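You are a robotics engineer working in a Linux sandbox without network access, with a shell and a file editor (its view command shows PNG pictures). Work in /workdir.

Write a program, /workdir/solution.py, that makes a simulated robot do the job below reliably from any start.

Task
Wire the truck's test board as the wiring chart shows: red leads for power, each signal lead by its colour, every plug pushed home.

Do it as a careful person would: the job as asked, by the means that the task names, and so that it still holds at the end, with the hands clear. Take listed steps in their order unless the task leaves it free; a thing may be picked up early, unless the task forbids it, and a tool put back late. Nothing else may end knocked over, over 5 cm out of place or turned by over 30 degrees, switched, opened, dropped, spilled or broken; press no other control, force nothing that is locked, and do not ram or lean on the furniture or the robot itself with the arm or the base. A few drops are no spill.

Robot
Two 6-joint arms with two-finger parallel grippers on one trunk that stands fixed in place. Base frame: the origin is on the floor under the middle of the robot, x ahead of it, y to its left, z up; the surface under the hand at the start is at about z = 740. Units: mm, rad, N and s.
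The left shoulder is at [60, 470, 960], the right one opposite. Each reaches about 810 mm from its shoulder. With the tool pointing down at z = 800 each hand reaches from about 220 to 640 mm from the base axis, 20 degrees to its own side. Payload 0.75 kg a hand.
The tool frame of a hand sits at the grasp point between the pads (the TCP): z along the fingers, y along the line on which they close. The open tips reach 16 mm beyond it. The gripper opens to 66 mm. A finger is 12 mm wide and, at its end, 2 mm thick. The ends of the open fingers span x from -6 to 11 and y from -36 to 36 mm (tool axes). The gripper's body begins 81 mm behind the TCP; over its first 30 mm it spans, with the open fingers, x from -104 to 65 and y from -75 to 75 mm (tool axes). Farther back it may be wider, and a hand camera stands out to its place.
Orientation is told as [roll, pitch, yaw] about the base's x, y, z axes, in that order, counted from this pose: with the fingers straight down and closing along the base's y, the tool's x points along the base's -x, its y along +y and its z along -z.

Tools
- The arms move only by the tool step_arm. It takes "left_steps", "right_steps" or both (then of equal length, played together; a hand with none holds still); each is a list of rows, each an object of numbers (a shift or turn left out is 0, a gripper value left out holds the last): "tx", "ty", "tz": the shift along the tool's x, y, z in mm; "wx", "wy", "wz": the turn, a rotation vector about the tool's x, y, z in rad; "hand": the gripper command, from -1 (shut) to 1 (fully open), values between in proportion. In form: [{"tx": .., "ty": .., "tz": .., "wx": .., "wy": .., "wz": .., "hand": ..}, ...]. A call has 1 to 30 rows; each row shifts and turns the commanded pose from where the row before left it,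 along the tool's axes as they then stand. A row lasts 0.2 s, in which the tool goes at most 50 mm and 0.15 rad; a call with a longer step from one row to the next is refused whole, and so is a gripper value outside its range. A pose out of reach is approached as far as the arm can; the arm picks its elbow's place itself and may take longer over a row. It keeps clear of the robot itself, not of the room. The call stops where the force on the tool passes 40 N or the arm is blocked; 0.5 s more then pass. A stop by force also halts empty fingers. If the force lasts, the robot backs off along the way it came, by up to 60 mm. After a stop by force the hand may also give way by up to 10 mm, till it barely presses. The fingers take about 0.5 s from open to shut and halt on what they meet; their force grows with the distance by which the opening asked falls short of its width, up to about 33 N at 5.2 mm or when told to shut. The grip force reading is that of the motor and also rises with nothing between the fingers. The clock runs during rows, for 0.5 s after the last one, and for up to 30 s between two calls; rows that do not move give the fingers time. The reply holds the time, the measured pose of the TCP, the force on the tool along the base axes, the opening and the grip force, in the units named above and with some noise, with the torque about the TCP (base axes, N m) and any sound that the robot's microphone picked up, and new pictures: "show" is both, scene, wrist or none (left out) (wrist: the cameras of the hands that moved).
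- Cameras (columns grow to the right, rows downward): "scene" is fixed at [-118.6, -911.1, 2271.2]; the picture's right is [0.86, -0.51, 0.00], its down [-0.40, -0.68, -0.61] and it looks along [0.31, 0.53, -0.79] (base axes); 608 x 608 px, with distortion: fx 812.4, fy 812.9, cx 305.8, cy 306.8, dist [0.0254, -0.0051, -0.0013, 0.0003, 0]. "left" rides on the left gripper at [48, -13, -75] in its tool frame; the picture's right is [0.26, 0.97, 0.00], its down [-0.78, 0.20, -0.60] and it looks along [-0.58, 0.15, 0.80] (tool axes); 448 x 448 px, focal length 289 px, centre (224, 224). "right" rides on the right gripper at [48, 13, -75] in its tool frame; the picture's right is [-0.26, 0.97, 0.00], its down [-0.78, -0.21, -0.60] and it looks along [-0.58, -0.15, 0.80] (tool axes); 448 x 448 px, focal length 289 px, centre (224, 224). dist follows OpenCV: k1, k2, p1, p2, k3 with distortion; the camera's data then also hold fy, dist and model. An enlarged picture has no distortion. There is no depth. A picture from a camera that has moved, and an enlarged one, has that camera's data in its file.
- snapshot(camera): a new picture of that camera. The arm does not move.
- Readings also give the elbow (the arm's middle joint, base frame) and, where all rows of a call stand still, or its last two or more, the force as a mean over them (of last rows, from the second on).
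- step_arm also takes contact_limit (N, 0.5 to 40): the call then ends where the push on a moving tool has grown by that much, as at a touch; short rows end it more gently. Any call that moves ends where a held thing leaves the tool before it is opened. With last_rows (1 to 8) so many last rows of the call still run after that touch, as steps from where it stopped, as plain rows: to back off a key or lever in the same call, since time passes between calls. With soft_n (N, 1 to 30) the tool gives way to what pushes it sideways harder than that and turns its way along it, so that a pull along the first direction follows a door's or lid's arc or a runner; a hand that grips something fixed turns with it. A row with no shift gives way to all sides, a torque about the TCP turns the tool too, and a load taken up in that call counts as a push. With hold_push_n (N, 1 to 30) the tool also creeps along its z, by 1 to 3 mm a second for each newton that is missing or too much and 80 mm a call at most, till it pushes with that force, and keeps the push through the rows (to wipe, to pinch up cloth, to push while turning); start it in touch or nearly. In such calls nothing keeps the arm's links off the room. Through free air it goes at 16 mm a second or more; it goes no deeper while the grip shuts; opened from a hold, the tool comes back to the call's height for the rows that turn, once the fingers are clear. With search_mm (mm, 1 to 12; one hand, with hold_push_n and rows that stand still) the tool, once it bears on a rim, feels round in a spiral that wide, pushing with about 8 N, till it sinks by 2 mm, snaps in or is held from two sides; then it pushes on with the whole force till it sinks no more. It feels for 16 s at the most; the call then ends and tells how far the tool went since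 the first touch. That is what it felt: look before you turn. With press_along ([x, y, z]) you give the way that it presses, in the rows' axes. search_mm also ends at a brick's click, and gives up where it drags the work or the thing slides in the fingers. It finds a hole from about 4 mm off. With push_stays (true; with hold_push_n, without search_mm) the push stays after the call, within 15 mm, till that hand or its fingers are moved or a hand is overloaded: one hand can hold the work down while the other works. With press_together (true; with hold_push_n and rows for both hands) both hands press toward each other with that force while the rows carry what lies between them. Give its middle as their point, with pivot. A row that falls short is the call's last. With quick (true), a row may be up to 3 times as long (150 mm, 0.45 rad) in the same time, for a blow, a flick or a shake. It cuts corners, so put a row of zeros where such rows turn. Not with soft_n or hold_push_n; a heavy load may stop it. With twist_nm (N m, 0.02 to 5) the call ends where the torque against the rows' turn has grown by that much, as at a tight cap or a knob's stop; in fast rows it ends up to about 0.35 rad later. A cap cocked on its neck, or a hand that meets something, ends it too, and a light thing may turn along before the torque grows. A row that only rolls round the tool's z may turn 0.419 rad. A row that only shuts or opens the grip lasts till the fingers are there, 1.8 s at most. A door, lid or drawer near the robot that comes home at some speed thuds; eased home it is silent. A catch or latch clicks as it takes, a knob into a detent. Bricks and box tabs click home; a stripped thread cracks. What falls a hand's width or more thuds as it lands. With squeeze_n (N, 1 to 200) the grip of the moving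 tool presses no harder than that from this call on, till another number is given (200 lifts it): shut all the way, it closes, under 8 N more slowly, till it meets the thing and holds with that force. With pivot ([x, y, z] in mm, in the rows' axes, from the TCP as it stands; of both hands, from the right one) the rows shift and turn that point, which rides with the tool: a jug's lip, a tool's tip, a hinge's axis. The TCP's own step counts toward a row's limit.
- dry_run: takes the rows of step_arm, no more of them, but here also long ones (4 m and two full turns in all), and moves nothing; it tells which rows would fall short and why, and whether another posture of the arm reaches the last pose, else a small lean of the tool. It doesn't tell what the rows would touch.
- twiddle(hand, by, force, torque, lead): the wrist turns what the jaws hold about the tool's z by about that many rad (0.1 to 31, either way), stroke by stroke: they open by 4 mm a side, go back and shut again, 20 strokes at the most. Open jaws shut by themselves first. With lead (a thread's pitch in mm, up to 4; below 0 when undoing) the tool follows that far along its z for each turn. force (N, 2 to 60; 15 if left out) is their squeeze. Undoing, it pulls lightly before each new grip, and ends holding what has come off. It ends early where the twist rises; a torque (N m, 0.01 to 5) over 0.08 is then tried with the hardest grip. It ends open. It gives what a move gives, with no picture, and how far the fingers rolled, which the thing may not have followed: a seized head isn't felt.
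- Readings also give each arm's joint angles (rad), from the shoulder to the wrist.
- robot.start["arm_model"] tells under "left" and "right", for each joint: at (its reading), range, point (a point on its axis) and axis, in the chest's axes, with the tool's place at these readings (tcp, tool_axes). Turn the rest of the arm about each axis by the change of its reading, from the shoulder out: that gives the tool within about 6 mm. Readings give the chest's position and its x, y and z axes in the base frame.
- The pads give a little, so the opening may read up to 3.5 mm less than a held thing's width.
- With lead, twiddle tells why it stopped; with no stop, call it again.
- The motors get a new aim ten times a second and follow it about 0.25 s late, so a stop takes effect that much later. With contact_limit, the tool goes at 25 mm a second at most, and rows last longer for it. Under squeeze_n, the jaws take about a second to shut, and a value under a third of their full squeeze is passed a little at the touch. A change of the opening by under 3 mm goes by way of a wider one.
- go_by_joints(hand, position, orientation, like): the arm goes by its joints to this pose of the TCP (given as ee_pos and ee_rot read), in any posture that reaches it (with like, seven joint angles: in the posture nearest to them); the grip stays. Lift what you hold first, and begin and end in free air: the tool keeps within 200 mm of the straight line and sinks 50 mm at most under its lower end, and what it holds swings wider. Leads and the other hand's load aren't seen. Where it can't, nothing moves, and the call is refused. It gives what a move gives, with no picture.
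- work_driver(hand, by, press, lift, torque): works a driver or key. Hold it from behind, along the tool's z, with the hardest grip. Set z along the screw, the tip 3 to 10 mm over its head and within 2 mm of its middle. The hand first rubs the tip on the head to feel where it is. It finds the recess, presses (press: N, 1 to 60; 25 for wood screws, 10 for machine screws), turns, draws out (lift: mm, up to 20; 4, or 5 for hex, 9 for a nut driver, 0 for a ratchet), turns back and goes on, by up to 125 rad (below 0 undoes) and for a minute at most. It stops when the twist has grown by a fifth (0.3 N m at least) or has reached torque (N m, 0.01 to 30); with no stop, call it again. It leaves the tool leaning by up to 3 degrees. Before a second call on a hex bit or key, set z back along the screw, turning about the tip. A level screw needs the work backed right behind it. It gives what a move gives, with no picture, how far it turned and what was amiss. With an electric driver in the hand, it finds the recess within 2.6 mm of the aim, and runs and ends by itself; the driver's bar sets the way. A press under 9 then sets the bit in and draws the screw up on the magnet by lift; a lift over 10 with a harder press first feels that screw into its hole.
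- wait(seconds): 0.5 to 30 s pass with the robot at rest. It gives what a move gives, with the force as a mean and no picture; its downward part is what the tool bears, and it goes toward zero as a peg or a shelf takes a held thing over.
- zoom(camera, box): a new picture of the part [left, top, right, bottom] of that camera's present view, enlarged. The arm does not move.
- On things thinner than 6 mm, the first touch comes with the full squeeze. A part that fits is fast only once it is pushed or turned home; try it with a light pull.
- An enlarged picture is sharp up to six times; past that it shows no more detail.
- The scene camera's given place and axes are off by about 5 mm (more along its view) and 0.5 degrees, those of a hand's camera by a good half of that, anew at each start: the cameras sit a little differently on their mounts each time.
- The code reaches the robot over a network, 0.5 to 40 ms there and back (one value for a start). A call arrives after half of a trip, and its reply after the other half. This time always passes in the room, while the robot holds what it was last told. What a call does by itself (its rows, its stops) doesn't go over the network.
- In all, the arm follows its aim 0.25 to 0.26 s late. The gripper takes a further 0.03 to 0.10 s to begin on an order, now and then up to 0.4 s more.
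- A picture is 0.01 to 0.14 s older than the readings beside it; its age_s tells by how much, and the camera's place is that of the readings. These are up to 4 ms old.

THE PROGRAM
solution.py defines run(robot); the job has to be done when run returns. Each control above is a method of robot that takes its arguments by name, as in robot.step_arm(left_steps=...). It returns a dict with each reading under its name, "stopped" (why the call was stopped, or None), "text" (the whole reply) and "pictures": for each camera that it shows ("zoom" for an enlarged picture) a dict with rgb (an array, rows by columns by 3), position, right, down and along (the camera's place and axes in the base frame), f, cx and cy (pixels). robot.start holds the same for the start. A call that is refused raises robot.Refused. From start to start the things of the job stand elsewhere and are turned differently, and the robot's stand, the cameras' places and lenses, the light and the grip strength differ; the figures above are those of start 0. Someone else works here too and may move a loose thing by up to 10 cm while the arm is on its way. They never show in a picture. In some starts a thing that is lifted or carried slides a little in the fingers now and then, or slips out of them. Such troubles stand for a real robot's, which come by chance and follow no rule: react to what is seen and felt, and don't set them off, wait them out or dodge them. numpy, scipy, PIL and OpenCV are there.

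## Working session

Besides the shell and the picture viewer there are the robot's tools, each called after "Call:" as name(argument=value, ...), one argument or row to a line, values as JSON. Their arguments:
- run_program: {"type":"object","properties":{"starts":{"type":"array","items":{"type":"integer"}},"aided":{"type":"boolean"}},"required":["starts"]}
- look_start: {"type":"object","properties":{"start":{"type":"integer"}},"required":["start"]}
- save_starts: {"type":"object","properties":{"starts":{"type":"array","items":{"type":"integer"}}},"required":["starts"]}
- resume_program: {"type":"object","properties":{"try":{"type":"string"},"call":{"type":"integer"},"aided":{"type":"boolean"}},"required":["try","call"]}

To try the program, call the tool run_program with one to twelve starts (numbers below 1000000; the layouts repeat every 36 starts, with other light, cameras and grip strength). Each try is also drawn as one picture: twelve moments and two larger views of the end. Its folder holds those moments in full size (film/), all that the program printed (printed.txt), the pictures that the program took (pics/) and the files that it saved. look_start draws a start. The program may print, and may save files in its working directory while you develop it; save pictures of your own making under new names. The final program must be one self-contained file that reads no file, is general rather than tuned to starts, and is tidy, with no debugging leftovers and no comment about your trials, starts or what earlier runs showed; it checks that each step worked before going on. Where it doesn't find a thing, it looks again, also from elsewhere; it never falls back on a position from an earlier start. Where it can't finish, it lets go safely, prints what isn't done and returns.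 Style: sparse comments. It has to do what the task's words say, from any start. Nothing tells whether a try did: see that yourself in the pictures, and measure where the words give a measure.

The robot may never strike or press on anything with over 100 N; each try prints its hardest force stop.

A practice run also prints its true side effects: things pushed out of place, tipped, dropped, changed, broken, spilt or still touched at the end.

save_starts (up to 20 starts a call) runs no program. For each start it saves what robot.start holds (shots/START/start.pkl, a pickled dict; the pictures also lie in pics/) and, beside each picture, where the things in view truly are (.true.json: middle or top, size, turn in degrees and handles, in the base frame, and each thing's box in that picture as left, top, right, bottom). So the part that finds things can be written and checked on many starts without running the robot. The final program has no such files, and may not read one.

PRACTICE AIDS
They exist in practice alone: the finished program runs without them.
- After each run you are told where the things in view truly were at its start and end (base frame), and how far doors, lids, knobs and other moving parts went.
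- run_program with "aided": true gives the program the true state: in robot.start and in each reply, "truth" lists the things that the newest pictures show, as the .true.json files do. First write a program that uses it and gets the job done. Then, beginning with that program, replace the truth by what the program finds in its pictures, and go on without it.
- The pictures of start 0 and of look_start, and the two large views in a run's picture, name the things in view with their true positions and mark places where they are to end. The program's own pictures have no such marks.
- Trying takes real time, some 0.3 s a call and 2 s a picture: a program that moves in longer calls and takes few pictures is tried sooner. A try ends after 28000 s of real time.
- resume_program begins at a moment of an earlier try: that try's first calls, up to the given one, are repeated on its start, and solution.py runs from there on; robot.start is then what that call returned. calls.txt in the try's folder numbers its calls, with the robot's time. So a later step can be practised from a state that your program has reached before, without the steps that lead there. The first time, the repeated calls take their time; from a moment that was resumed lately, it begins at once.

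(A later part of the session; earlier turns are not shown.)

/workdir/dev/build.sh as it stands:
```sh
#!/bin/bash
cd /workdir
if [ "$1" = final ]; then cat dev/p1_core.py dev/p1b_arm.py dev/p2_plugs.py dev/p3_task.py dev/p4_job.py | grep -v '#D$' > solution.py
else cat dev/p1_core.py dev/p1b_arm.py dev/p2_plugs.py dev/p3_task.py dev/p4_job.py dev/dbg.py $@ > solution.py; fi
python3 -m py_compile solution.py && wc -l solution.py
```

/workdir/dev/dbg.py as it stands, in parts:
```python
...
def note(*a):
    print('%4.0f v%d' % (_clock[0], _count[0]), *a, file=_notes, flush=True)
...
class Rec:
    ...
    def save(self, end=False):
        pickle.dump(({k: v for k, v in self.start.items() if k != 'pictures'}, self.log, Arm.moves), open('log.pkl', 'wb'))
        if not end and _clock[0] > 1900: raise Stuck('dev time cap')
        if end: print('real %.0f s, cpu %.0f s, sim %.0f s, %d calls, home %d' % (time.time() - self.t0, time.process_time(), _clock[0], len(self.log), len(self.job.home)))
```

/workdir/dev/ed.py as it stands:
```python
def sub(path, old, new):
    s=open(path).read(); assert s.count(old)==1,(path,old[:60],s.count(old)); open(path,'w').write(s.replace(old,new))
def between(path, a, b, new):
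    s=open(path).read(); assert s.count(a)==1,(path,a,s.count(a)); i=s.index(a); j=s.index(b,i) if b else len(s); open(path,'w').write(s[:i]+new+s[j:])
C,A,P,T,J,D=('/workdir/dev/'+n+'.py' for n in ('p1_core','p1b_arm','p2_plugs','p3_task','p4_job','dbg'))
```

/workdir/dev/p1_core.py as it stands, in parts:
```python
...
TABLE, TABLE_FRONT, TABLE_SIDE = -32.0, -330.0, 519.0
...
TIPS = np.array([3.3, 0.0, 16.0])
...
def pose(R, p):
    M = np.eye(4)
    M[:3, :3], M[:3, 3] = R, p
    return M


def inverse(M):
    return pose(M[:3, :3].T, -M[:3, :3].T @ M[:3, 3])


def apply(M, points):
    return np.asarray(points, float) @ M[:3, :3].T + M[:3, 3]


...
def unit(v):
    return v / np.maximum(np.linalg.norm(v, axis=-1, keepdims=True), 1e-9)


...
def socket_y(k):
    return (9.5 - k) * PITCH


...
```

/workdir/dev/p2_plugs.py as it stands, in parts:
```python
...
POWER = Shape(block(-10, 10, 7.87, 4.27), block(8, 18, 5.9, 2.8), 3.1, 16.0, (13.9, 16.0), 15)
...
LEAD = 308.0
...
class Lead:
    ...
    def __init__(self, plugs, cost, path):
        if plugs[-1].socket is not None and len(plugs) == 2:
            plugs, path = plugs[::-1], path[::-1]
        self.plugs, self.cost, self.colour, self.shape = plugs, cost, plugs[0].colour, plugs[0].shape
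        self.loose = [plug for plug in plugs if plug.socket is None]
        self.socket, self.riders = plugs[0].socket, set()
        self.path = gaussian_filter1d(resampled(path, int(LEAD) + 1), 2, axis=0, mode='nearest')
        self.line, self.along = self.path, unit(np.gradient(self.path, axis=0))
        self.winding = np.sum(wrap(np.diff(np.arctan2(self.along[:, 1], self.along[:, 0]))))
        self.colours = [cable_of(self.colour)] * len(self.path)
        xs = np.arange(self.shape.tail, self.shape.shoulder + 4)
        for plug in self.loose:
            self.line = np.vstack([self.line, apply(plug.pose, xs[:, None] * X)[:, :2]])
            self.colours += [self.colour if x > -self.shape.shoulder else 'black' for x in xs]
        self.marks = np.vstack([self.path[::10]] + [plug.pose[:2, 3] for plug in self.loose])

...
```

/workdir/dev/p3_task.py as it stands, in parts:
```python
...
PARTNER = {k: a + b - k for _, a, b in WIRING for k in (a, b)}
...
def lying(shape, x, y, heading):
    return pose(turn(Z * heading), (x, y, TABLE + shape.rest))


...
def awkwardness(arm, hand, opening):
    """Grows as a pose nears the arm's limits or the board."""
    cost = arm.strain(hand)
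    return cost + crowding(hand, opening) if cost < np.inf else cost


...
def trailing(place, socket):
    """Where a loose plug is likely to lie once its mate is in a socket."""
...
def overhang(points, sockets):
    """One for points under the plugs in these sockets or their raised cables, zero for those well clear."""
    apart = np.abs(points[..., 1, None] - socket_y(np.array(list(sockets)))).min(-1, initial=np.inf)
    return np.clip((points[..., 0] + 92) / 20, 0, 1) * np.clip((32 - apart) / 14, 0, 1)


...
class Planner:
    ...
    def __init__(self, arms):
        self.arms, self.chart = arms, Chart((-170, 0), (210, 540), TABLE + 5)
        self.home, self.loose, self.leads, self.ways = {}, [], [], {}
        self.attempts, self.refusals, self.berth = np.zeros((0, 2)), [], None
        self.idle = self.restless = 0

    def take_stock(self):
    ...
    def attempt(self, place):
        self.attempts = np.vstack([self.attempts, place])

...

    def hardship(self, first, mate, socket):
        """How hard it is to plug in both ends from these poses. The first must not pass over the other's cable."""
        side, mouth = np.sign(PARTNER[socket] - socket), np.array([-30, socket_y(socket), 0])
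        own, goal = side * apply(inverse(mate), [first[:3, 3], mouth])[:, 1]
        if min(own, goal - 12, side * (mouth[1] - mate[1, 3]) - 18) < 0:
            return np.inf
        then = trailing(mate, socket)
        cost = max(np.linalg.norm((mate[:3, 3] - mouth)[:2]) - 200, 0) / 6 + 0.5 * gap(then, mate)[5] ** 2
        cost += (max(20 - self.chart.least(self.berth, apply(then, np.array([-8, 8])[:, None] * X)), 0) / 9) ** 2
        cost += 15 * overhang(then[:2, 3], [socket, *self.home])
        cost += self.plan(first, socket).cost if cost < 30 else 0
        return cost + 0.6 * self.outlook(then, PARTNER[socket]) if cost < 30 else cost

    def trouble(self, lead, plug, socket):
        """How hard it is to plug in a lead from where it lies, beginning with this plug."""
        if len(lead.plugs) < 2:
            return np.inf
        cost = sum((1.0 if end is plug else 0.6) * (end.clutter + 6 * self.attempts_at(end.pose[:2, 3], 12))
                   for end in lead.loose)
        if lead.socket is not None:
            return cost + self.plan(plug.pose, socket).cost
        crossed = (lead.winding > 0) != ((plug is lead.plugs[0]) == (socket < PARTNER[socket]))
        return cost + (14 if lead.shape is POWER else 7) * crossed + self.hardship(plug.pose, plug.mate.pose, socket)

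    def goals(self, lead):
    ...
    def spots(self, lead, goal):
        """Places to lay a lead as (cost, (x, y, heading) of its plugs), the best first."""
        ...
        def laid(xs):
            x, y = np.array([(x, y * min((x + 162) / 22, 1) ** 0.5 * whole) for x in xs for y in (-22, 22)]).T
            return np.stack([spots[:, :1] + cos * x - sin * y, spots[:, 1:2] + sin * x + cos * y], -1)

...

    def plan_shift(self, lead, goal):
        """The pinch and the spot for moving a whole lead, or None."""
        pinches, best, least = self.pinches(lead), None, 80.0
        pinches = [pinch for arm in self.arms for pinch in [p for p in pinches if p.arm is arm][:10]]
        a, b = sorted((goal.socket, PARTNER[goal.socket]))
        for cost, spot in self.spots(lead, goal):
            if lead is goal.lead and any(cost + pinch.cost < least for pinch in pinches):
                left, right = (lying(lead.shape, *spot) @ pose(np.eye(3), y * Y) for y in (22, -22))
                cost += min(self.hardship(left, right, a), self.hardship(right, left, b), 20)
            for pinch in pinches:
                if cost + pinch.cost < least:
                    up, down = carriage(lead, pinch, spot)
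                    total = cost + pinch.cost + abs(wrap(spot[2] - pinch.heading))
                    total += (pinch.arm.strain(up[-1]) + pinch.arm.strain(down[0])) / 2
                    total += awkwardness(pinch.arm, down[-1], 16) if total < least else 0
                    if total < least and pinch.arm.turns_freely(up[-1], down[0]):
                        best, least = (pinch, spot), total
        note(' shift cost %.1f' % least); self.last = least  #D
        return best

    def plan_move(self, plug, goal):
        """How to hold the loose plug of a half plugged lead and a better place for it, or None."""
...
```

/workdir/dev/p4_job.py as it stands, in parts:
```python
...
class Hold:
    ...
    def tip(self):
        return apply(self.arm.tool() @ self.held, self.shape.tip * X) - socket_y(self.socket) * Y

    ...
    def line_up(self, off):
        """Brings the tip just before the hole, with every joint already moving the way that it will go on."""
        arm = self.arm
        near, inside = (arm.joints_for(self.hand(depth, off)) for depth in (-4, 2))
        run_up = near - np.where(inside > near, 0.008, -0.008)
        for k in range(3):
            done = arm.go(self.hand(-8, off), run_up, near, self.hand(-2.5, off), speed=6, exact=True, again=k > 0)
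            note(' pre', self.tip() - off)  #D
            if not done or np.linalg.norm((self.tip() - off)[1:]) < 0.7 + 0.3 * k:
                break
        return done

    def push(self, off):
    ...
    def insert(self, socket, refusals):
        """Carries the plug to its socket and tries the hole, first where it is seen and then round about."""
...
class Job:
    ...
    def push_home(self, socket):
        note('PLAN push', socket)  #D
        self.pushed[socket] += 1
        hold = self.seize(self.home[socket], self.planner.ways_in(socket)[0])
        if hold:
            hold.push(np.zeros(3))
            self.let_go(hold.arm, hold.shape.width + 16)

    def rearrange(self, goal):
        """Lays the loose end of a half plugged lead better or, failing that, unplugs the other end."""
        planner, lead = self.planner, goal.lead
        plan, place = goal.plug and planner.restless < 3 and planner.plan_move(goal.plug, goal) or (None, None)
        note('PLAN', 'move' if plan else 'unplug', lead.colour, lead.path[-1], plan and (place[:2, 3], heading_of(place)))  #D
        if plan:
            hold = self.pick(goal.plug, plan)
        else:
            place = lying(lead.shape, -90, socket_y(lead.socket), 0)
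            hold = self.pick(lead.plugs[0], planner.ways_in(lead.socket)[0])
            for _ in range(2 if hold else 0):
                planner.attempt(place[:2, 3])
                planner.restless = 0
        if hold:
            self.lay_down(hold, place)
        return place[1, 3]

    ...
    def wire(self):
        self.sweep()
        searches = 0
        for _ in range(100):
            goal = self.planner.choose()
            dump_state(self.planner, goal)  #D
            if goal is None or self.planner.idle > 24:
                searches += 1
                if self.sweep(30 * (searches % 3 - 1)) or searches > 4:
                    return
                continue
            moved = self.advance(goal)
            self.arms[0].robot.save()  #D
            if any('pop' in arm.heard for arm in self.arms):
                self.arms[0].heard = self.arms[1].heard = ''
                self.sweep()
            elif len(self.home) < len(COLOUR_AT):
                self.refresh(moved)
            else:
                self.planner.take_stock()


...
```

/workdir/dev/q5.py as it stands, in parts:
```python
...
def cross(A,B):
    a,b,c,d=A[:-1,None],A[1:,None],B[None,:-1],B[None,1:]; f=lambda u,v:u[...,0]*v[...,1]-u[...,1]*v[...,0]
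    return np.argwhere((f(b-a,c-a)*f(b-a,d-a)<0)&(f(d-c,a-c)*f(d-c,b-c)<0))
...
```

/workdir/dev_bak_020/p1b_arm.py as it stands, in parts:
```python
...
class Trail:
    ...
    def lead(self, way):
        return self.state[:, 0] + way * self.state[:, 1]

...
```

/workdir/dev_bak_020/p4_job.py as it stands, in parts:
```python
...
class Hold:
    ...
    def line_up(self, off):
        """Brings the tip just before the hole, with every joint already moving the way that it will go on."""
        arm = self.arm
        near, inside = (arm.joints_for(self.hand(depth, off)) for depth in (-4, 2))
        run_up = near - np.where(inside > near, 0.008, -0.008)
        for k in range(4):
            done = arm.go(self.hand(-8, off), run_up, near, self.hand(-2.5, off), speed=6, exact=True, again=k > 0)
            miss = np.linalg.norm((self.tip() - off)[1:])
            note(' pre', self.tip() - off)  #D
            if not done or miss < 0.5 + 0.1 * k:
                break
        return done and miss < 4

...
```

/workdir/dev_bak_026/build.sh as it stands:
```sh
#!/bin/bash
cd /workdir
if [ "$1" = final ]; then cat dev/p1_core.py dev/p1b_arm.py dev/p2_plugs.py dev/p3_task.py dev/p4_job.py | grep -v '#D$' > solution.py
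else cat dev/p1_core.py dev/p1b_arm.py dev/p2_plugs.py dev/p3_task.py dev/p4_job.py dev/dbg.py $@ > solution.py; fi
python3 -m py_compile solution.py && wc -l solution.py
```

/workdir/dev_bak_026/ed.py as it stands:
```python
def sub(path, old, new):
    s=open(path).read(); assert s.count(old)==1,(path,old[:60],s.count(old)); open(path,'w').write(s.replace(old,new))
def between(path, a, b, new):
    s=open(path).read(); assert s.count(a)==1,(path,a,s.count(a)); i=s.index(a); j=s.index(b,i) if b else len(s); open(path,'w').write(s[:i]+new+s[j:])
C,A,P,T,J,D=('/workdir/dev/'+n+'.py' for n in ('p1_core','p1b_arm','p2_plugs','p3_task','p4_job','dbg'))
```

View /workdir/out/m.png

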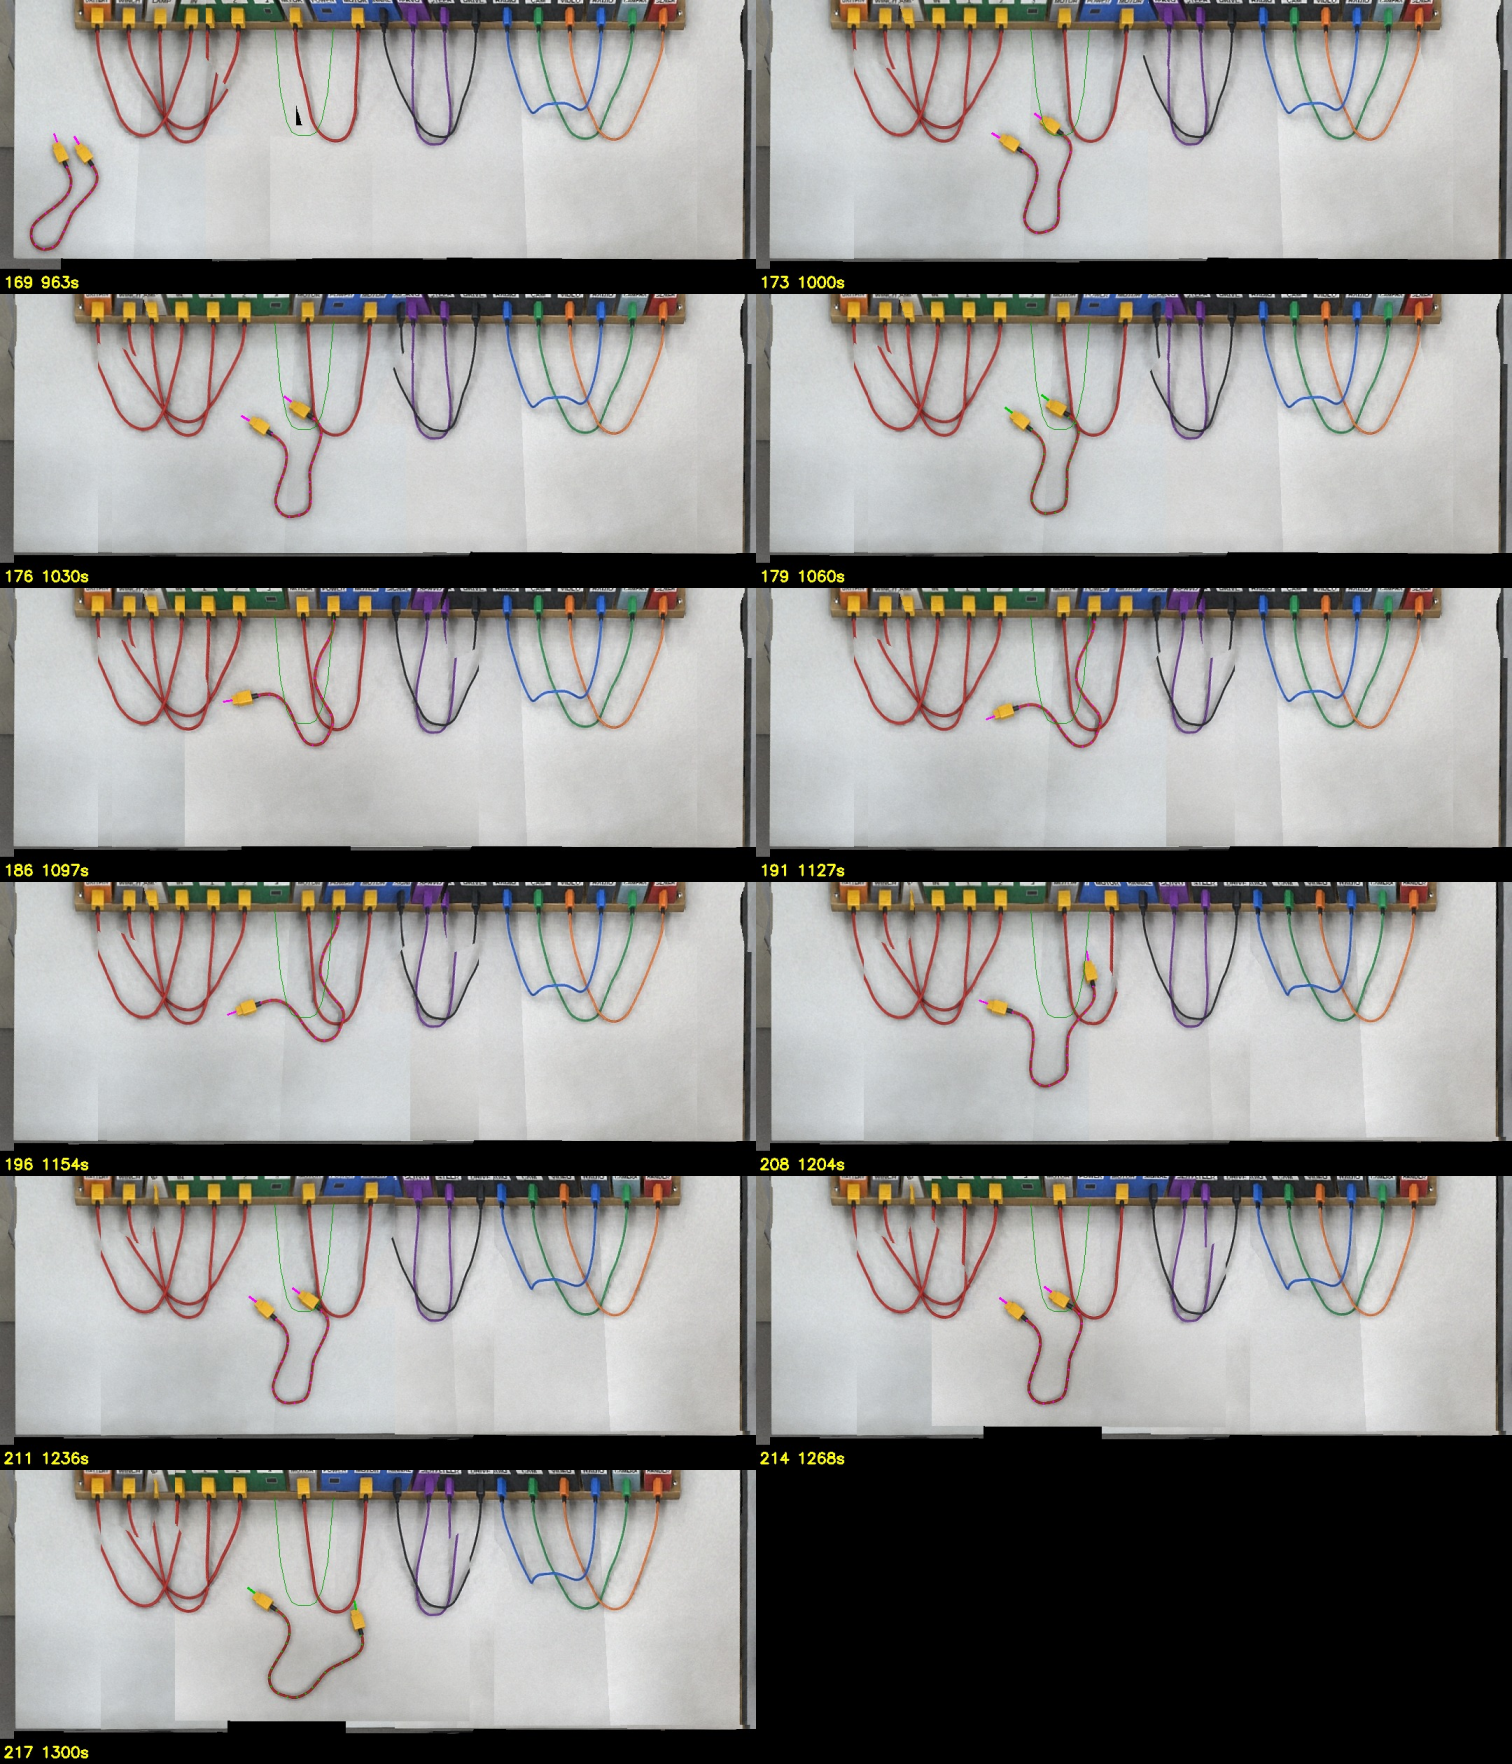

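```bash
cd /workdir/dev; cat > cm2.py <<'E'
"""chart states cropped: run:start lo hi y0 y1 ..."""
import sys,glob,cv2,numpy as np
ims=[]
a=sys.argv[1:]
for run,lo,hi,y in zip(a[::4],a[1::4],a[2::4],a[3::4]):
    run=run.replace(':','_start'); c=int(np.clip(540-int(y)-230,0,620))
    for f in sorted(glob.glob(f'/workdir/runs/{run}/c0*.jpg')):
        if int(lo)<=int(f[-8:-4])<=int(hi):
            im=cv2.imread(f)[:380,c:c+460].copy(); cv2.putText(im,run[9:]+':'+f[-7:-4],(3,372),0,.7,(0,0,255),2); ims.append(cv2.resize(im,None,fx=.66,fy=.66,interpolation=cv2.INTER_AREA))
cols=min(5,len(ims))
while len(ims)%cols: ims.append(ims[0]*0)
cv2.imwrite('/workdir/out/m.png',np.vstack([np.hstack(ims[i:i+cols]) for i in range(0,len(ims),cols)]))
E
python3 cm2.py 026:17 170 183 -300 026:18 158 234 -300; python3 n.py 26:17 990 1120 full | grep -E 'goal|PLAN' | cut -c1-120;  python3 n.py 26:18 1000 1540 full | grep -E 'goal|PLAN' | cut -c1-120
```

```text
994 v170 goal green 18 19.4 ['green'] trouble inf
994 v170 PLAN shift green [-179.1 -437.9] for green 18 1 ('right', 124) to [-200 -280 -0.9]
1029 v174 goal green 15 20.1 ['green'] trouble inf
1029 v174 PLAN shift green [-330.2 -205.3] for green 15 1 ('right', 174) to [-200 -280 -0.9]
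1057 v177 goal green 15 27.2 ['green'] trouble inf
1057 v177 PLAN shift green [-229.7 -183.8] for green 15 1 ('right', 174) to [-200 -280 -0.9]
1086 v180 goal green 15 28.1 ['green'] trouble inf
1086 v180 PLAN shift green [-236 -217.5] for green 15 1 ('right', 164) to [-200 -280 -0.9]
1116 v183 goal green 15 15.5 [] trouble 15.4
1116 v183 PLAN green 15 [-218 -230] -80 deg cost 1.0 right lean 15 [0 0 0] twist -0.0
1001 v158 goal blue 14 17.3 ['blue'] trouble inf
1001 v158 PLAN shift blue [-293 -129.3] for blue 14 1 ('right', 74) to [-80 -200 -0.3]
1033 v161 goal blue 14 20.2 ['blue'] trouble inf
1033 v161 PLAN shift blue [-201.1 -149.7] for blue 14 1 ('right', 154) to [-80 -210 -0.3]
1066 v164 goal blue 14 23.1 ['blue'] trouble inf
1066 v164 PLAN shift blue [-88.2 -171 ] for blue 14 1 ('right', 154) to [-80 -200 -0.3]
1096 v167 goal blue 14 26.1 ['blue'] trouble inf
1096 v167 PLAN shift blue [-132.3 -216.5] for blue 14 1 ('right', 154) to [-80 -200 -0.3]
1125 v170 goal green 15 30.4 ['green'] trouble inf
1125 v170 PLAN shift green [-168.3 39.5] for green 15 1 ('right', 184) to [-80 -340 -0.6]
1161 v174 goal green 15 10.8 [] trouble 10.4
1161 v174 PLAN green 15 [-112 -292] -60 deg cost 0.0 right lean 15 [0 0 0] twist -0.0
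1193 v181 goal green 18 -174.6 ['green'] trouble 28.5
1193 v181 PLAN unplug green [-54.6 -278.5] None
1242 v193 goal green 15 17.3 ['green'] trouble 44.5
1242 v193 PLAN shift green [-57.5 -281.1] for green 15 1 ('right', 154) to [-120 -360 0.3]
1263 v196 goal green 15 22.2 ['green'] trouble 45.2
1263 v196 PLAN shift green [-54.7 -280 ] for green 15 1 ('right', 164) to [-120 -360 0.3]
1282 v199 goal green 15 27.0 ['green'] trouble inf
1282 v199 PLAN shift green [-110.6 -228.5] for green 15 1 ('right', 144) to [-120 -370 -0.3]
1302 v202 goal green 15 32.3 ['green'] trouble 51.7
1302 v202 PLAN shift green [-51.4 -282.3] for green 15 1 ('right', 194) to [-130 -380 -0.9]
1334 v205 goal green 15 2.7 [] trouble 2.1
1334 v205 PLAN green 15 [-186 -264] -100 deg cost 1.6 right lean 5 [0 0 0] twist -0.0
1367 v212 goal green 18 -199.2 [] trouble 0.7
1367 v212 PLAN green 18 [-156 -358] -60 deg cost 0.7 right lean 10 [0 0 0] twist -0.0
1398 v219 goal blue 14 19.2 ['blue'] trouble inf
1398 v219 PLAN shift blue [-115.7 -141.6] for blue 14 1 ('right', 164) to [-110 -200 -0.3]
1427 v222 goal blue 14 20.1 ['blue'] trouble inf
1427 v222 PLAN shift blue [-174.8 -206.3] for blue 14 1 ('right', 124) to [-120 -190 -0.6]
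1457 v225 goal blue 14 25.0 ['blue'] trouble inf
1457 v225 PLAN shift blue [-147.3 -188 ] for blue 14 1 ('right', 154) to [-110 -200 -0.3]
1477 v228 goal blue 14 32.5 ['blue'] trouble inf
1477 v228 PLAN shift blue [-184.5 -94.9] for blue 14 1 ('right', 114) to [-110 -200 -0.3]
1509 v231 goal blue 14 33.1 ['blue'] trouble inf
1509 v231 PLAN shift blue [-289.5 -173.3] for blue 14 1 ('right', 154) to [-110 -200 -0.3]
1538 v234 goal blue 14 7.7 [] trouble 7.7
1538 v234 PLAN blue 14 [-144 -198] -80 deg cost 0.3 right lean 20 [0 0 0] twist -0.0
```

View /workdir/out/m.png

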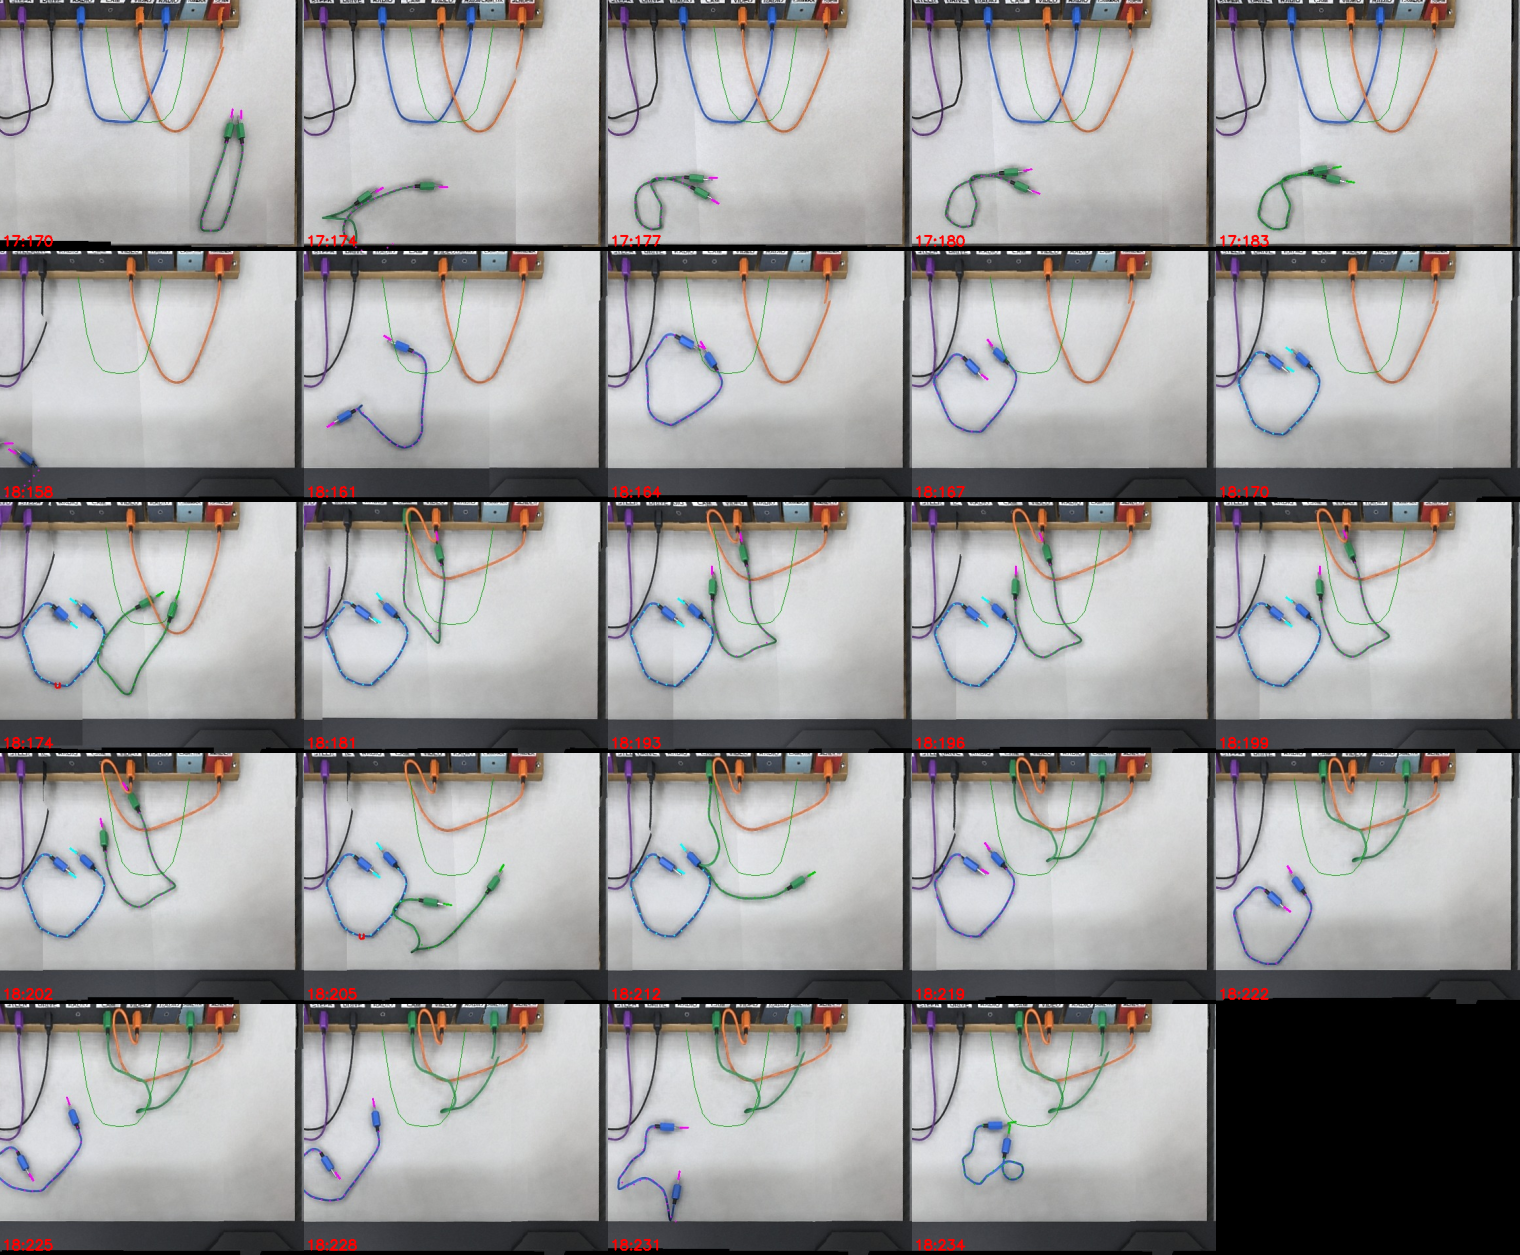

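```bash
cd /workdir/dev; python3 - <<'E'
import glob,re,numpy as np
M=[]
for d in sorted(glob.glob('/workdir/runs/02[26]_start*')):
    L=open(d+'/notes.txt').read().split('\n')
    for a,l in zip(L,L[1:]):
        if ' front ' in a and ' pre ' in l:
            v=[float(x) for x in re.findall(r'-?\d+\.?\d*',l.split('pre')[1])]; m=np.hypot(*v[1:3]); M.append(m)
            if m>4.5: print(d[-11:],l)
print(len(M),np.percentile(M,(50,90,99)))
E
python3 n.py 26:14 59 90 full | cut -c1-130 | grep -v sight; python3 n.py 26:14 203 224 full | cut -c1-130| grep -v sight;  python3 n.py 26:14 548 589 full | cut -c1-130| grep -v sight
```

```text
/022_start4  632 v114  pre [-4.2 -4.5 -1.3]
/022_start8 1596 v284  pre [-3.6  2.1 -4.9]
026_start13 1570 v261  pre [-3.8 -1.7 -5.3]
026_start16   48 v9  pre [-4.   1.4 -5. ]
026_start21 1408 v225  pre [-8.5 17.8 -2.3]
026_start21 1421 v227  pre [-6.9 13.7 -0.3]
026_start21 1434 v229  pre [-6.2 10.4 -0.5]
026_start21 1448 v231  pre [-6.8 11.5 -0.2]
026_start21 1468 v235  pre [  0.8 -16.5   0.1]
026_start21 1487 v239  pre [  0.3 -12.7  -0.5]
492 [ 0.80622577  1.99046813 10.5100877 ]
== 026_start14
59 v7 survey 355 2
59 v8 leads yel(-209,341|30|1.5/0,1.5/0) yel(-75,193|15|1.5/0,1.5/0) yel(-132,249|14|1.5/0,1.5/0) yel(-137,155|14|1.5/0,1.5/3) yel
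59 v8 goal yellow 2 1.9 [] trouble 1.6
59 v8 PLAN yellow 2 [-112 246] -10 deg cost 0.6 left lean 15 [-0 -0 -0] twist -0.0
66 v9 hover [-112.4 247.8 -29.3] [0.2 0.3 -10.3]
69 v10 close 0.96 [-112.8 247.9 -29.5] [0.8 -1.4 -10.4]
70 v10 down [-0.1 -0.7 1.3] [-5.3 2.6 7.8]
73 v11 held 0.93 [1.5 0.1 11.5] [1 0.1 -3.5] [-3.6 -2.1 0.8] 15.1
78 v12 held 0.90 [3.4 0.1 17.5] [1.9 0 6 ] [1.9 -21.8 -1 ] 14.9
78 v12 front [-14.8 -10.6 -0.7] crowd inf
78 v12 ODD
90 v13 survey 259 2
90 v14 leads yel(-136,213|16|1.5/0,1.5/0) yel(-138,154|12|1.5/0,1.5/3) yel(-214,341|29|1.5/0,1.5/0) yel(-67,148|16|1.5/0,1.5/0) ye
90 v14 goal yellow 3 3.5 [] trouble 3.1
90 v14 PLAN yellow 3 [-192 300] 0 deg cost 2.0 left lean 5 [-0 -0 -0] twist 0.0
== 026_start14
203 v31 survey 83 2
203 v32 leads yel(-78,190|12|1.5/0,1.5/0) yel(-146,116|11|1.5/3,1.4/0) yel(-163,456|12|1.5/0,1.5/0) yel(-134,212|13|1.5/0,1.5/0) o
203 v32 goal yellow 9 3.1 [] trouble 2.6
203 v32 PLAN yellow 9 [-126 112] -10 deg cost 0.1 left lean 45 [-0 -0 -0] twist -0.0
210 v33 hover [-124.7 113.4 -28.1] [-0.5 2.1 -9 ]
212 v34 close 0.86 [-127.6 113.9 -26.6] [0.4 2 -9.1]
214 v34 down [-1.4 -1.8 1.8] [-2.2 1.9 2.9]
216 v35 held 0.80 [0.6 0.2 19.4] [-0.8 0.2 0 ] [-0 -1.6 0.2] 14.9
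218 v35 STOP left stopped in row 8 (left hand): the held thing left the tool; the commanded pose is now the measured one [] [1 0.8
== 026_start14
548 v90 survey 185 2
548 v91 leads yel(-133,167|16|1.5/0,1.5/0) yel(-162,392|16|1.5/0,1.5/0) ora(-76,-148|28|1.5/0,1.5/0) gre(-77,-51|13|1.5/0,1.5/0) b
548 v91 goal yellow 5 0.5 [] trouble 0.4
548 v91 PLAN yellow 5 [-110 168] 0 deg cost 0.1 left lean 30 [-0 -0 -0] twist 0.0
554 v92 hover [-111.1 167.7 -28.5] [-0.1 0.3 3.3]
556 v93 close 0.81 [-111 168 -28.6] [1.1 -0.8 3.4]
558 v93 down [-0.3 -3.8 2.2] [-5.7 4.8 7.4]
558 v93 STOP left stopped in row 1 (left hand): the force on the tool passed its limit at 40 N (the readings are from after the st
560 v94 held 0.92 [3.2 0.1 14.7] [1 0.1 -2.4] [0.2 1.1 0.1] 15.9
564 v95 held 0.92 [3.4 0.1 14.2] [0.2 -0 -0.5] [0 -0.1 -0.1] 15.9
564 v95 front [-14.1 -5.9 0.8] crowd 0.0
568 v95 pre [-2.6 0.6 -1.7]
570 v95 pre [-3.3 0.3 -0.1]
571 v95 try 0 [0.1 -0.5 0.5] [-3.6 2.5 0.4]
572 v95 push 5 [7.4 1.1 4.3] [-5 1.4 1 ]
573 v95 push 9 [10.8 1 6.1] [-21.3 7.8 8.2]
578 v97 held 0.51 [10 0.2 14.5] [6.6 0.1 0.3] [-2.6 -29.3 1.6] 15.9
578 v97 front [-20.8 -5.5 4.3] crowd inf
578 v97 ODD
```

```bash
cd /workdir/dev; cat > /tmp/e.py <<'E'
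import sys; sys.path.insert(0,'/workdir/dev')
from ed import *
sub(J,"""            if not done or np.linalg.norm((self.tip() - off)[1:]) < 0.7 + 0.3 * k:
                break
        return done
""","""            miss = np.linalg.norm((self.tip() - off)[1:])
            if not done or not 0.7 + 0.3 * k < miss < 8:
                break
        return done and miss < 8
""")
between(T,"    def hardship(self","        then = trailing(mate, socket)",'''    def hardship(self, first, mate, bend, socket):
        """How hard it is to plug in both ends from these poses. The first must not pass over the other's cable.

        `bend` is the middle of the cable.
        """
        side, mouth = np.sign(PARTNER[socket] - socket), np.array([-30, socket_y(socket), 0])
        outward = side * unit(np.cross(Z, mate[:3, 3] - np.r_[bend, 0]))
        own, goal = ([first[:3, 3], mouth] - mate[:3, 3]) @ outward
        if min(own + 5, goal - 18, side * (mouth[1] - mate[1, 3]) - 18) < 0:
            return np.inf
''')
sub(T,"cost += 15 * overhang(then[:2, 3], [socket, *self.home])","cost += 15 * overhang(then[:2, 3], [socket, *self.home]) + 6 * self.undone[socket]")
sub(T,"""        return cost + (14 if lead.shape is POWER else 7) * crossed + self.hardship(plug.pose, plug.mate.pose, socket)
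""","""        cost += (14 if lead.shape is POWER else 7) * crossed
        return cost + self.hardship(plug.pose, plug.mate.pose, lead.middle, socket)
""")
sub(P,"""        self.line, self.along = self.path, unit(np.gradient(self.path, axis=0))
""","""        self.line, self.along, self.middle = self.path, unit(np.gradient(self.path, axis=0)), self.path[int(LEAD) // 2]
""")
sub(T,"""        self.idle = self.restless = 0
""","""        self.undone, self.laid = collections.Counter(), collections.defaultdict(list)
        self.idle = self.restless = 0
""")
between(T,"    def plan_shift(self","            for pinch in pinches:\n",'''    def prospect(self, lead, spot, sockets):
        """How hard a lead will be to plug in from a spot. If it has been laid out before, it keeps its bends."""
        there, earlier = lying(lead.shape, *spot), self.laid[sockets]
        plugs, bend = [there @ pose(np.eye(3), y * Y) for y in (22, -22)], apply(there, -160 * X)
        if earlier and len(lead.plugs) == 2:
            then = lying(lead.shape, *earlier[-1])
            if np.linalg.norm(apply(then, -160 * X)[:2] - lead.middle) < 50:
                move = there @ inverse(then)
                plugs, bend = [move @ plug.pose for plug in lead.plugs], apply(move, np.r_[lead.middle, 0])
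        cost = min(self.hardship(*plugs[::way], bend[:2], socket) for way in (1, -1) for socket in sockets)
        return min(cost, 20) + 4 * sum(np.linalg.norm((spot - other) * (1, 1, 150)) < 40 for other in earlier)

    def plan_shift(self, lead, goal):
        """The pinch and the spot for moving a whole lead, or None."""
        pinches, best, least = self.pinches(lead), None, 80.0
        pinches = [pinch for arm in self.arms for pinch in [p for p in pinches if p.arm is arm][:10]]
        sockets = frozenset((goal.socket, PARTNER[goal.socket]))
        for cost, spot in self.spots(lead, goal):
            if lead is goal.lead and any(cost + pinch.cost < least for pinch in pinches):
                cost += self.prospect(lead, spot, sockets)
''')
sub(T,"""                    total += awkwardness(pinch.arm, down[-1], 16) if total < least else 0
""","""                    total += max(TABLE_FRONT + 40 - apply(down[-1], TIPS)[0], 0) / 4
                    total += awkwardness(pinch.arm, down[-1], 16) if total < least else 0
""")
sub(T,"""        note(' shift cost %.1f' % least); self.last = least  #D
""","""        note(' shift cost %.1f' % least); self.last = least  #D
        if best and lead is goal.lead:
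            self.laid[sockets].append(best[1])
""")
sub(J,"""            for _ in range(2 if hold else 0):
                planner.attempt(place[:2, 3])
                planner.restless = 0
""","""            if hold:
                planner.attempt(place[:2, 3])
                planner.attempt(place[:2, 3])
                planner.undone[lead.socket] += 1
                planner.restless = 0
""")
sub(J,"for _ in range(100):","for _ in range(140):")
E
python3 /tmp/e.py; ./build.sh; cat sim.py
```

```text
2036 solution.py
"""idealised planner run: sim.py s,s,.. [v]"""
import sys,time,types; sys.path.insert(0,'/workdir/dev')
from dv import *
src=open('/workdir/dev/dbg.py').read(); _count=[0]; _clock=[0]; exec(src[src.index('def chart_picture'):src.index('def dump_state')])
RGB={'red':(.78,.2,.19),'yellow':(1.05,.8,.18),'orange':(1.,.52,.23),'green':(.22,.6,.37),'blue':(.24,.42,.87),'purple':(.55,.27,.72),'black':(.2,.2,.21)}
def render(ch,world):
    S=4; im=np.ones((ch.grid.shape[0]*S,ch.grid.shape[1]*S,3),np.float32)*.95
    px=lambda P: np.round(((np.asarray(P)[...,:2]-ch.grid[0,0,:2])[...,::-1]+.4)*S).astype(np.int32)
    for col,poses,path in world:
        c=np.array(RGB[cable_of(col)]); w=17 if col=='yellow' else 13
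        cv2.polylines(im,[px(path)],False,tuple(c*.6),w); cv2.polylines(im,[px(path)],False,tuple(c),w-7)
        for M in poses:
            sh=shape_of(col)
            if M[2,3]>-5: continue
            for solid,cc in zip(sh.solids[::-1],(RGB['black'],RGB[col] if sh is POWER else (.7,.7,.7),RGB[col])): cv2.fillConvexPoly(im,cv2.convexHull(px(apply(M,solid))),cc)
    ch.even[:]=cv2.resize(im,ch.grid.shape[1::-1],interpolation=cv2.INTER_AREA); ch.eyes[:]=ch.grid+1e5*Z; ch.enter()
def join(A,B,sh):
    a,b=(apply(M,sh.tail*X)[:2] for M in (A,B)); t=np.linspace(0,1,60)[:,None]
    for k in np.arange(10,400,2):
        u=Y[:2]*np.sign(a[1]-b[1]); m=(a+b)/2*[0,1]+[min(a[0],b[0])-k,0]; C=[a,a-min(k,50)*A[:2,0],m+45*u,m-45*u,b-min(k,50)*B[:2,0],b]
        p=sum(c*w*t**i*(1-t)**(5-i) for i,(c,w) in enumerate(zip(C,(1,5,10,10,5,1))))
        if np.linalg.norm(np.diff(p,axis=0),axis=1).sum()>305: break
    return p
def u_shape(sh,x,y,h):
    F=pose(turn(Z*h),(x,y,TABLE+sh.rest)); t=np.linspace(-np.pi/2,np.pi/2,15)
    P=np.vstack([[sh.tail,-22,0],np.c_[-139-22*np.cos(t),22*np.sin(t),0*t],[sh.tail,22,0]])
    return [F@pose(np.eye(3),(0,s,0)) for s in (-22,22)],apply(F,P)[:,:2]
rng=np.random.default_rng(0); verbose='v' in sys.argv
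for s in sys.argv[1].split(','):
    rob=types.SimpleNamespace(start=pickle.load(open('/workdir/shots/%s/start.pkl'%s,'rb'))); cal=Calibration(); arms=[Arm(rob,n,cal) for n in ('left','right')]
    P=Planner(arms); fs=select("22:"+s,"survey")[:4]
    for f in fs: v=load(f); P.chart.enter(*v.all)
    cal.state[:3]=v.board[:3,3]; cal.state[3]=heading_of(v.board)
    if 'near' in sys.argv: cal.state[0]=483
    if 'far' in sys.argv: cal.state[0]=583
    t0=time.time(); P.take_stock(); log=[]; ims=[]; T=np.zeros(3)
    L=list(P.leads); world=[]
    while L:
        l=next((l for l in L if not any(l in o.riders for o in L)),L[0]); L.remove(l); world.append([l.colour,[p.pose for p in l.plugs],l.path])
    log.append('(%d/%d r%d)'%(len(P.loose),len(P.leads),sum(len(l.riders) for l in P.leads)))
    for n in range(60):
        t=time.time(); g=P.choose(); T[0]+=time.time()-t; _count[0]=n
        if g is None: break
        if not g.lead.loose: ims.append(chart_picture(P,g)); log.append('LOST'); verbose=True; break
        P.idle+=1; tr=P.trouble(g.lead,g.plug,g.socket)
        if P.idle>6: print([(l.colour,len(l.plugs),l.cost,[(p.clutter,P.plan(p.pose,g.socket).cost) for p in l.loose]) for l in [g.lead]],[w.cost for w in P.ways[g.socket]]); verbose=True; break
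        if g.movers:
            ims.append(chart_picture(P,g))
            lead=min(g.movers,key=lambda lead:(len(lead.riders&g.movers),lead is g.lead,lead.line[:,0].mean())); P.restless+=lead is g.lead
            t=time.time(); r=P.plan_shift(lead,g) if lead.socket is None else P.plan_move(g.plug,g); T[1]+=time.time()-t
            if r and lead.socket is not None: r=r[0],np.r_[r[1][:2,3],heading_of(r[1])]
        else: lead=g.lead
        w=min(world,key=lambda w:min(np.linalg.norm(M[:2,3]-lead.loose[0].pose[:2,3]) for M in w[1])); world=[o for o in world if o is not w]+[w]
        if g.movers:
            if r is None and 'dbg' in sys.argv: print([(round(p.cost,1),p.arm.name,int(p.step),round(p.yaw,1)) for p in P.pinches(lead)[:8]],P.spots(lead,g)[:3]); [print(p.arm.joints_for(h),p.arm.strain(h)) for p in P.pinches(lead)[:2] for u,d in [carriage(lead,p,P.spots(lead,g)[0][1])] for h in (u[0],u[-1],d[0],d[-1])]; sys.exit()
            if r is None: log.append('NOSHIFT'); P.attempt(lead.path[0]); continue
            pinch,spot=r; log.append('%s%s%s'%(lead.colour[:3],'*' if lead is g.lead else '','' if lead.socket is None else 'H')+('[%.0f]'%P.last if P.last>12 else ''))
            q=spot+rng.normal(size=3)*[5,8,.05]
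            if lead.socket is None: w[1],w[2]=u_shape(lead.shape,*q)
            else: w[1]=[lead.plugs[0].pose,trailing(lying(lead.shape,*q),lead.socket)]; w[2]=join(*w[1],lead.shape)
        else:
            plug=g.plug; k=int(np.argmin([np.linalg.norm(M[:2,3]-plug.pose[:2,3]) for M in w[1]]))
            if g.lead.socket is None: w[1][1-k]=trailing(w[1][1-k],g.socket)
            w[1][k]=plug.pose=seat(plug.shape,g.socket); plug.socket=g.socket; P.home[g.socket]=plug; w[2]=join(*w[1],plug.shape); P.idle=P.restless=0
            log.append(str(g.socket)+('<%.0f>'%tr if tr>5 else ''))
        render(P.chart,world); t=time.time(); P.take_stock(); T[2]+=time.time()-t
    print(s,'x%.0f'%cal.state[0],'home',len(P.home),'shifts',n-len(P.home),T.round(),' '.join(log),flush=True)
    if verbose: sheet(ims[:15],3,size=600)
```

```bash
cd /workdir/dev; sed -i 's/_clock\[0\] > 1900/_clock[0] > 2600/' dbg.py; ./build.sh; (timeout 500 python3 sim.py 2,8 & timeout 500 python3 sim.py 4,7; wait) 2>&1 | cut -c1-260
```

```text
2036 solution.py
4 x533 home 20 shifts 6 [ 2.  6. 48.] (20/10 r0) 6 8 0 3 5 1 blu 7 9 13 10 yel* 2 4 pur* 11<6> 12 ora[12] 18 15 ora* 16 19 blu* 14 17
2 x587 home 20 shifts 8 [ 2.  7. 54.] (20/10 r3) 5 1 3 0 2 4 pur 16 19 yel 6 8 gre* 18 15 blu 14 bla bla bla 17 13 10 12 11 yel*[13] 7<9> 9<9>
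7 x533 home 20 shifts 6 [ 3.  6. 53.] (20/10 r2) 3 0 pur 16 19 yel 5 1 6 8 2<6> 4 gre* 15 18 blu 10 13 14 17 pur* 11 12 yel* 7 9
8 x586 home 20 shifts 7 [ 2.  6. 52.] (20/10 r1) 3 0 6 8 pur 16 19 yel 2 4 1<6> 5 yel*[14] 7<10> 9<10> gre* 18 15 blu bla 10 13 17 14 pur* 11 12
```

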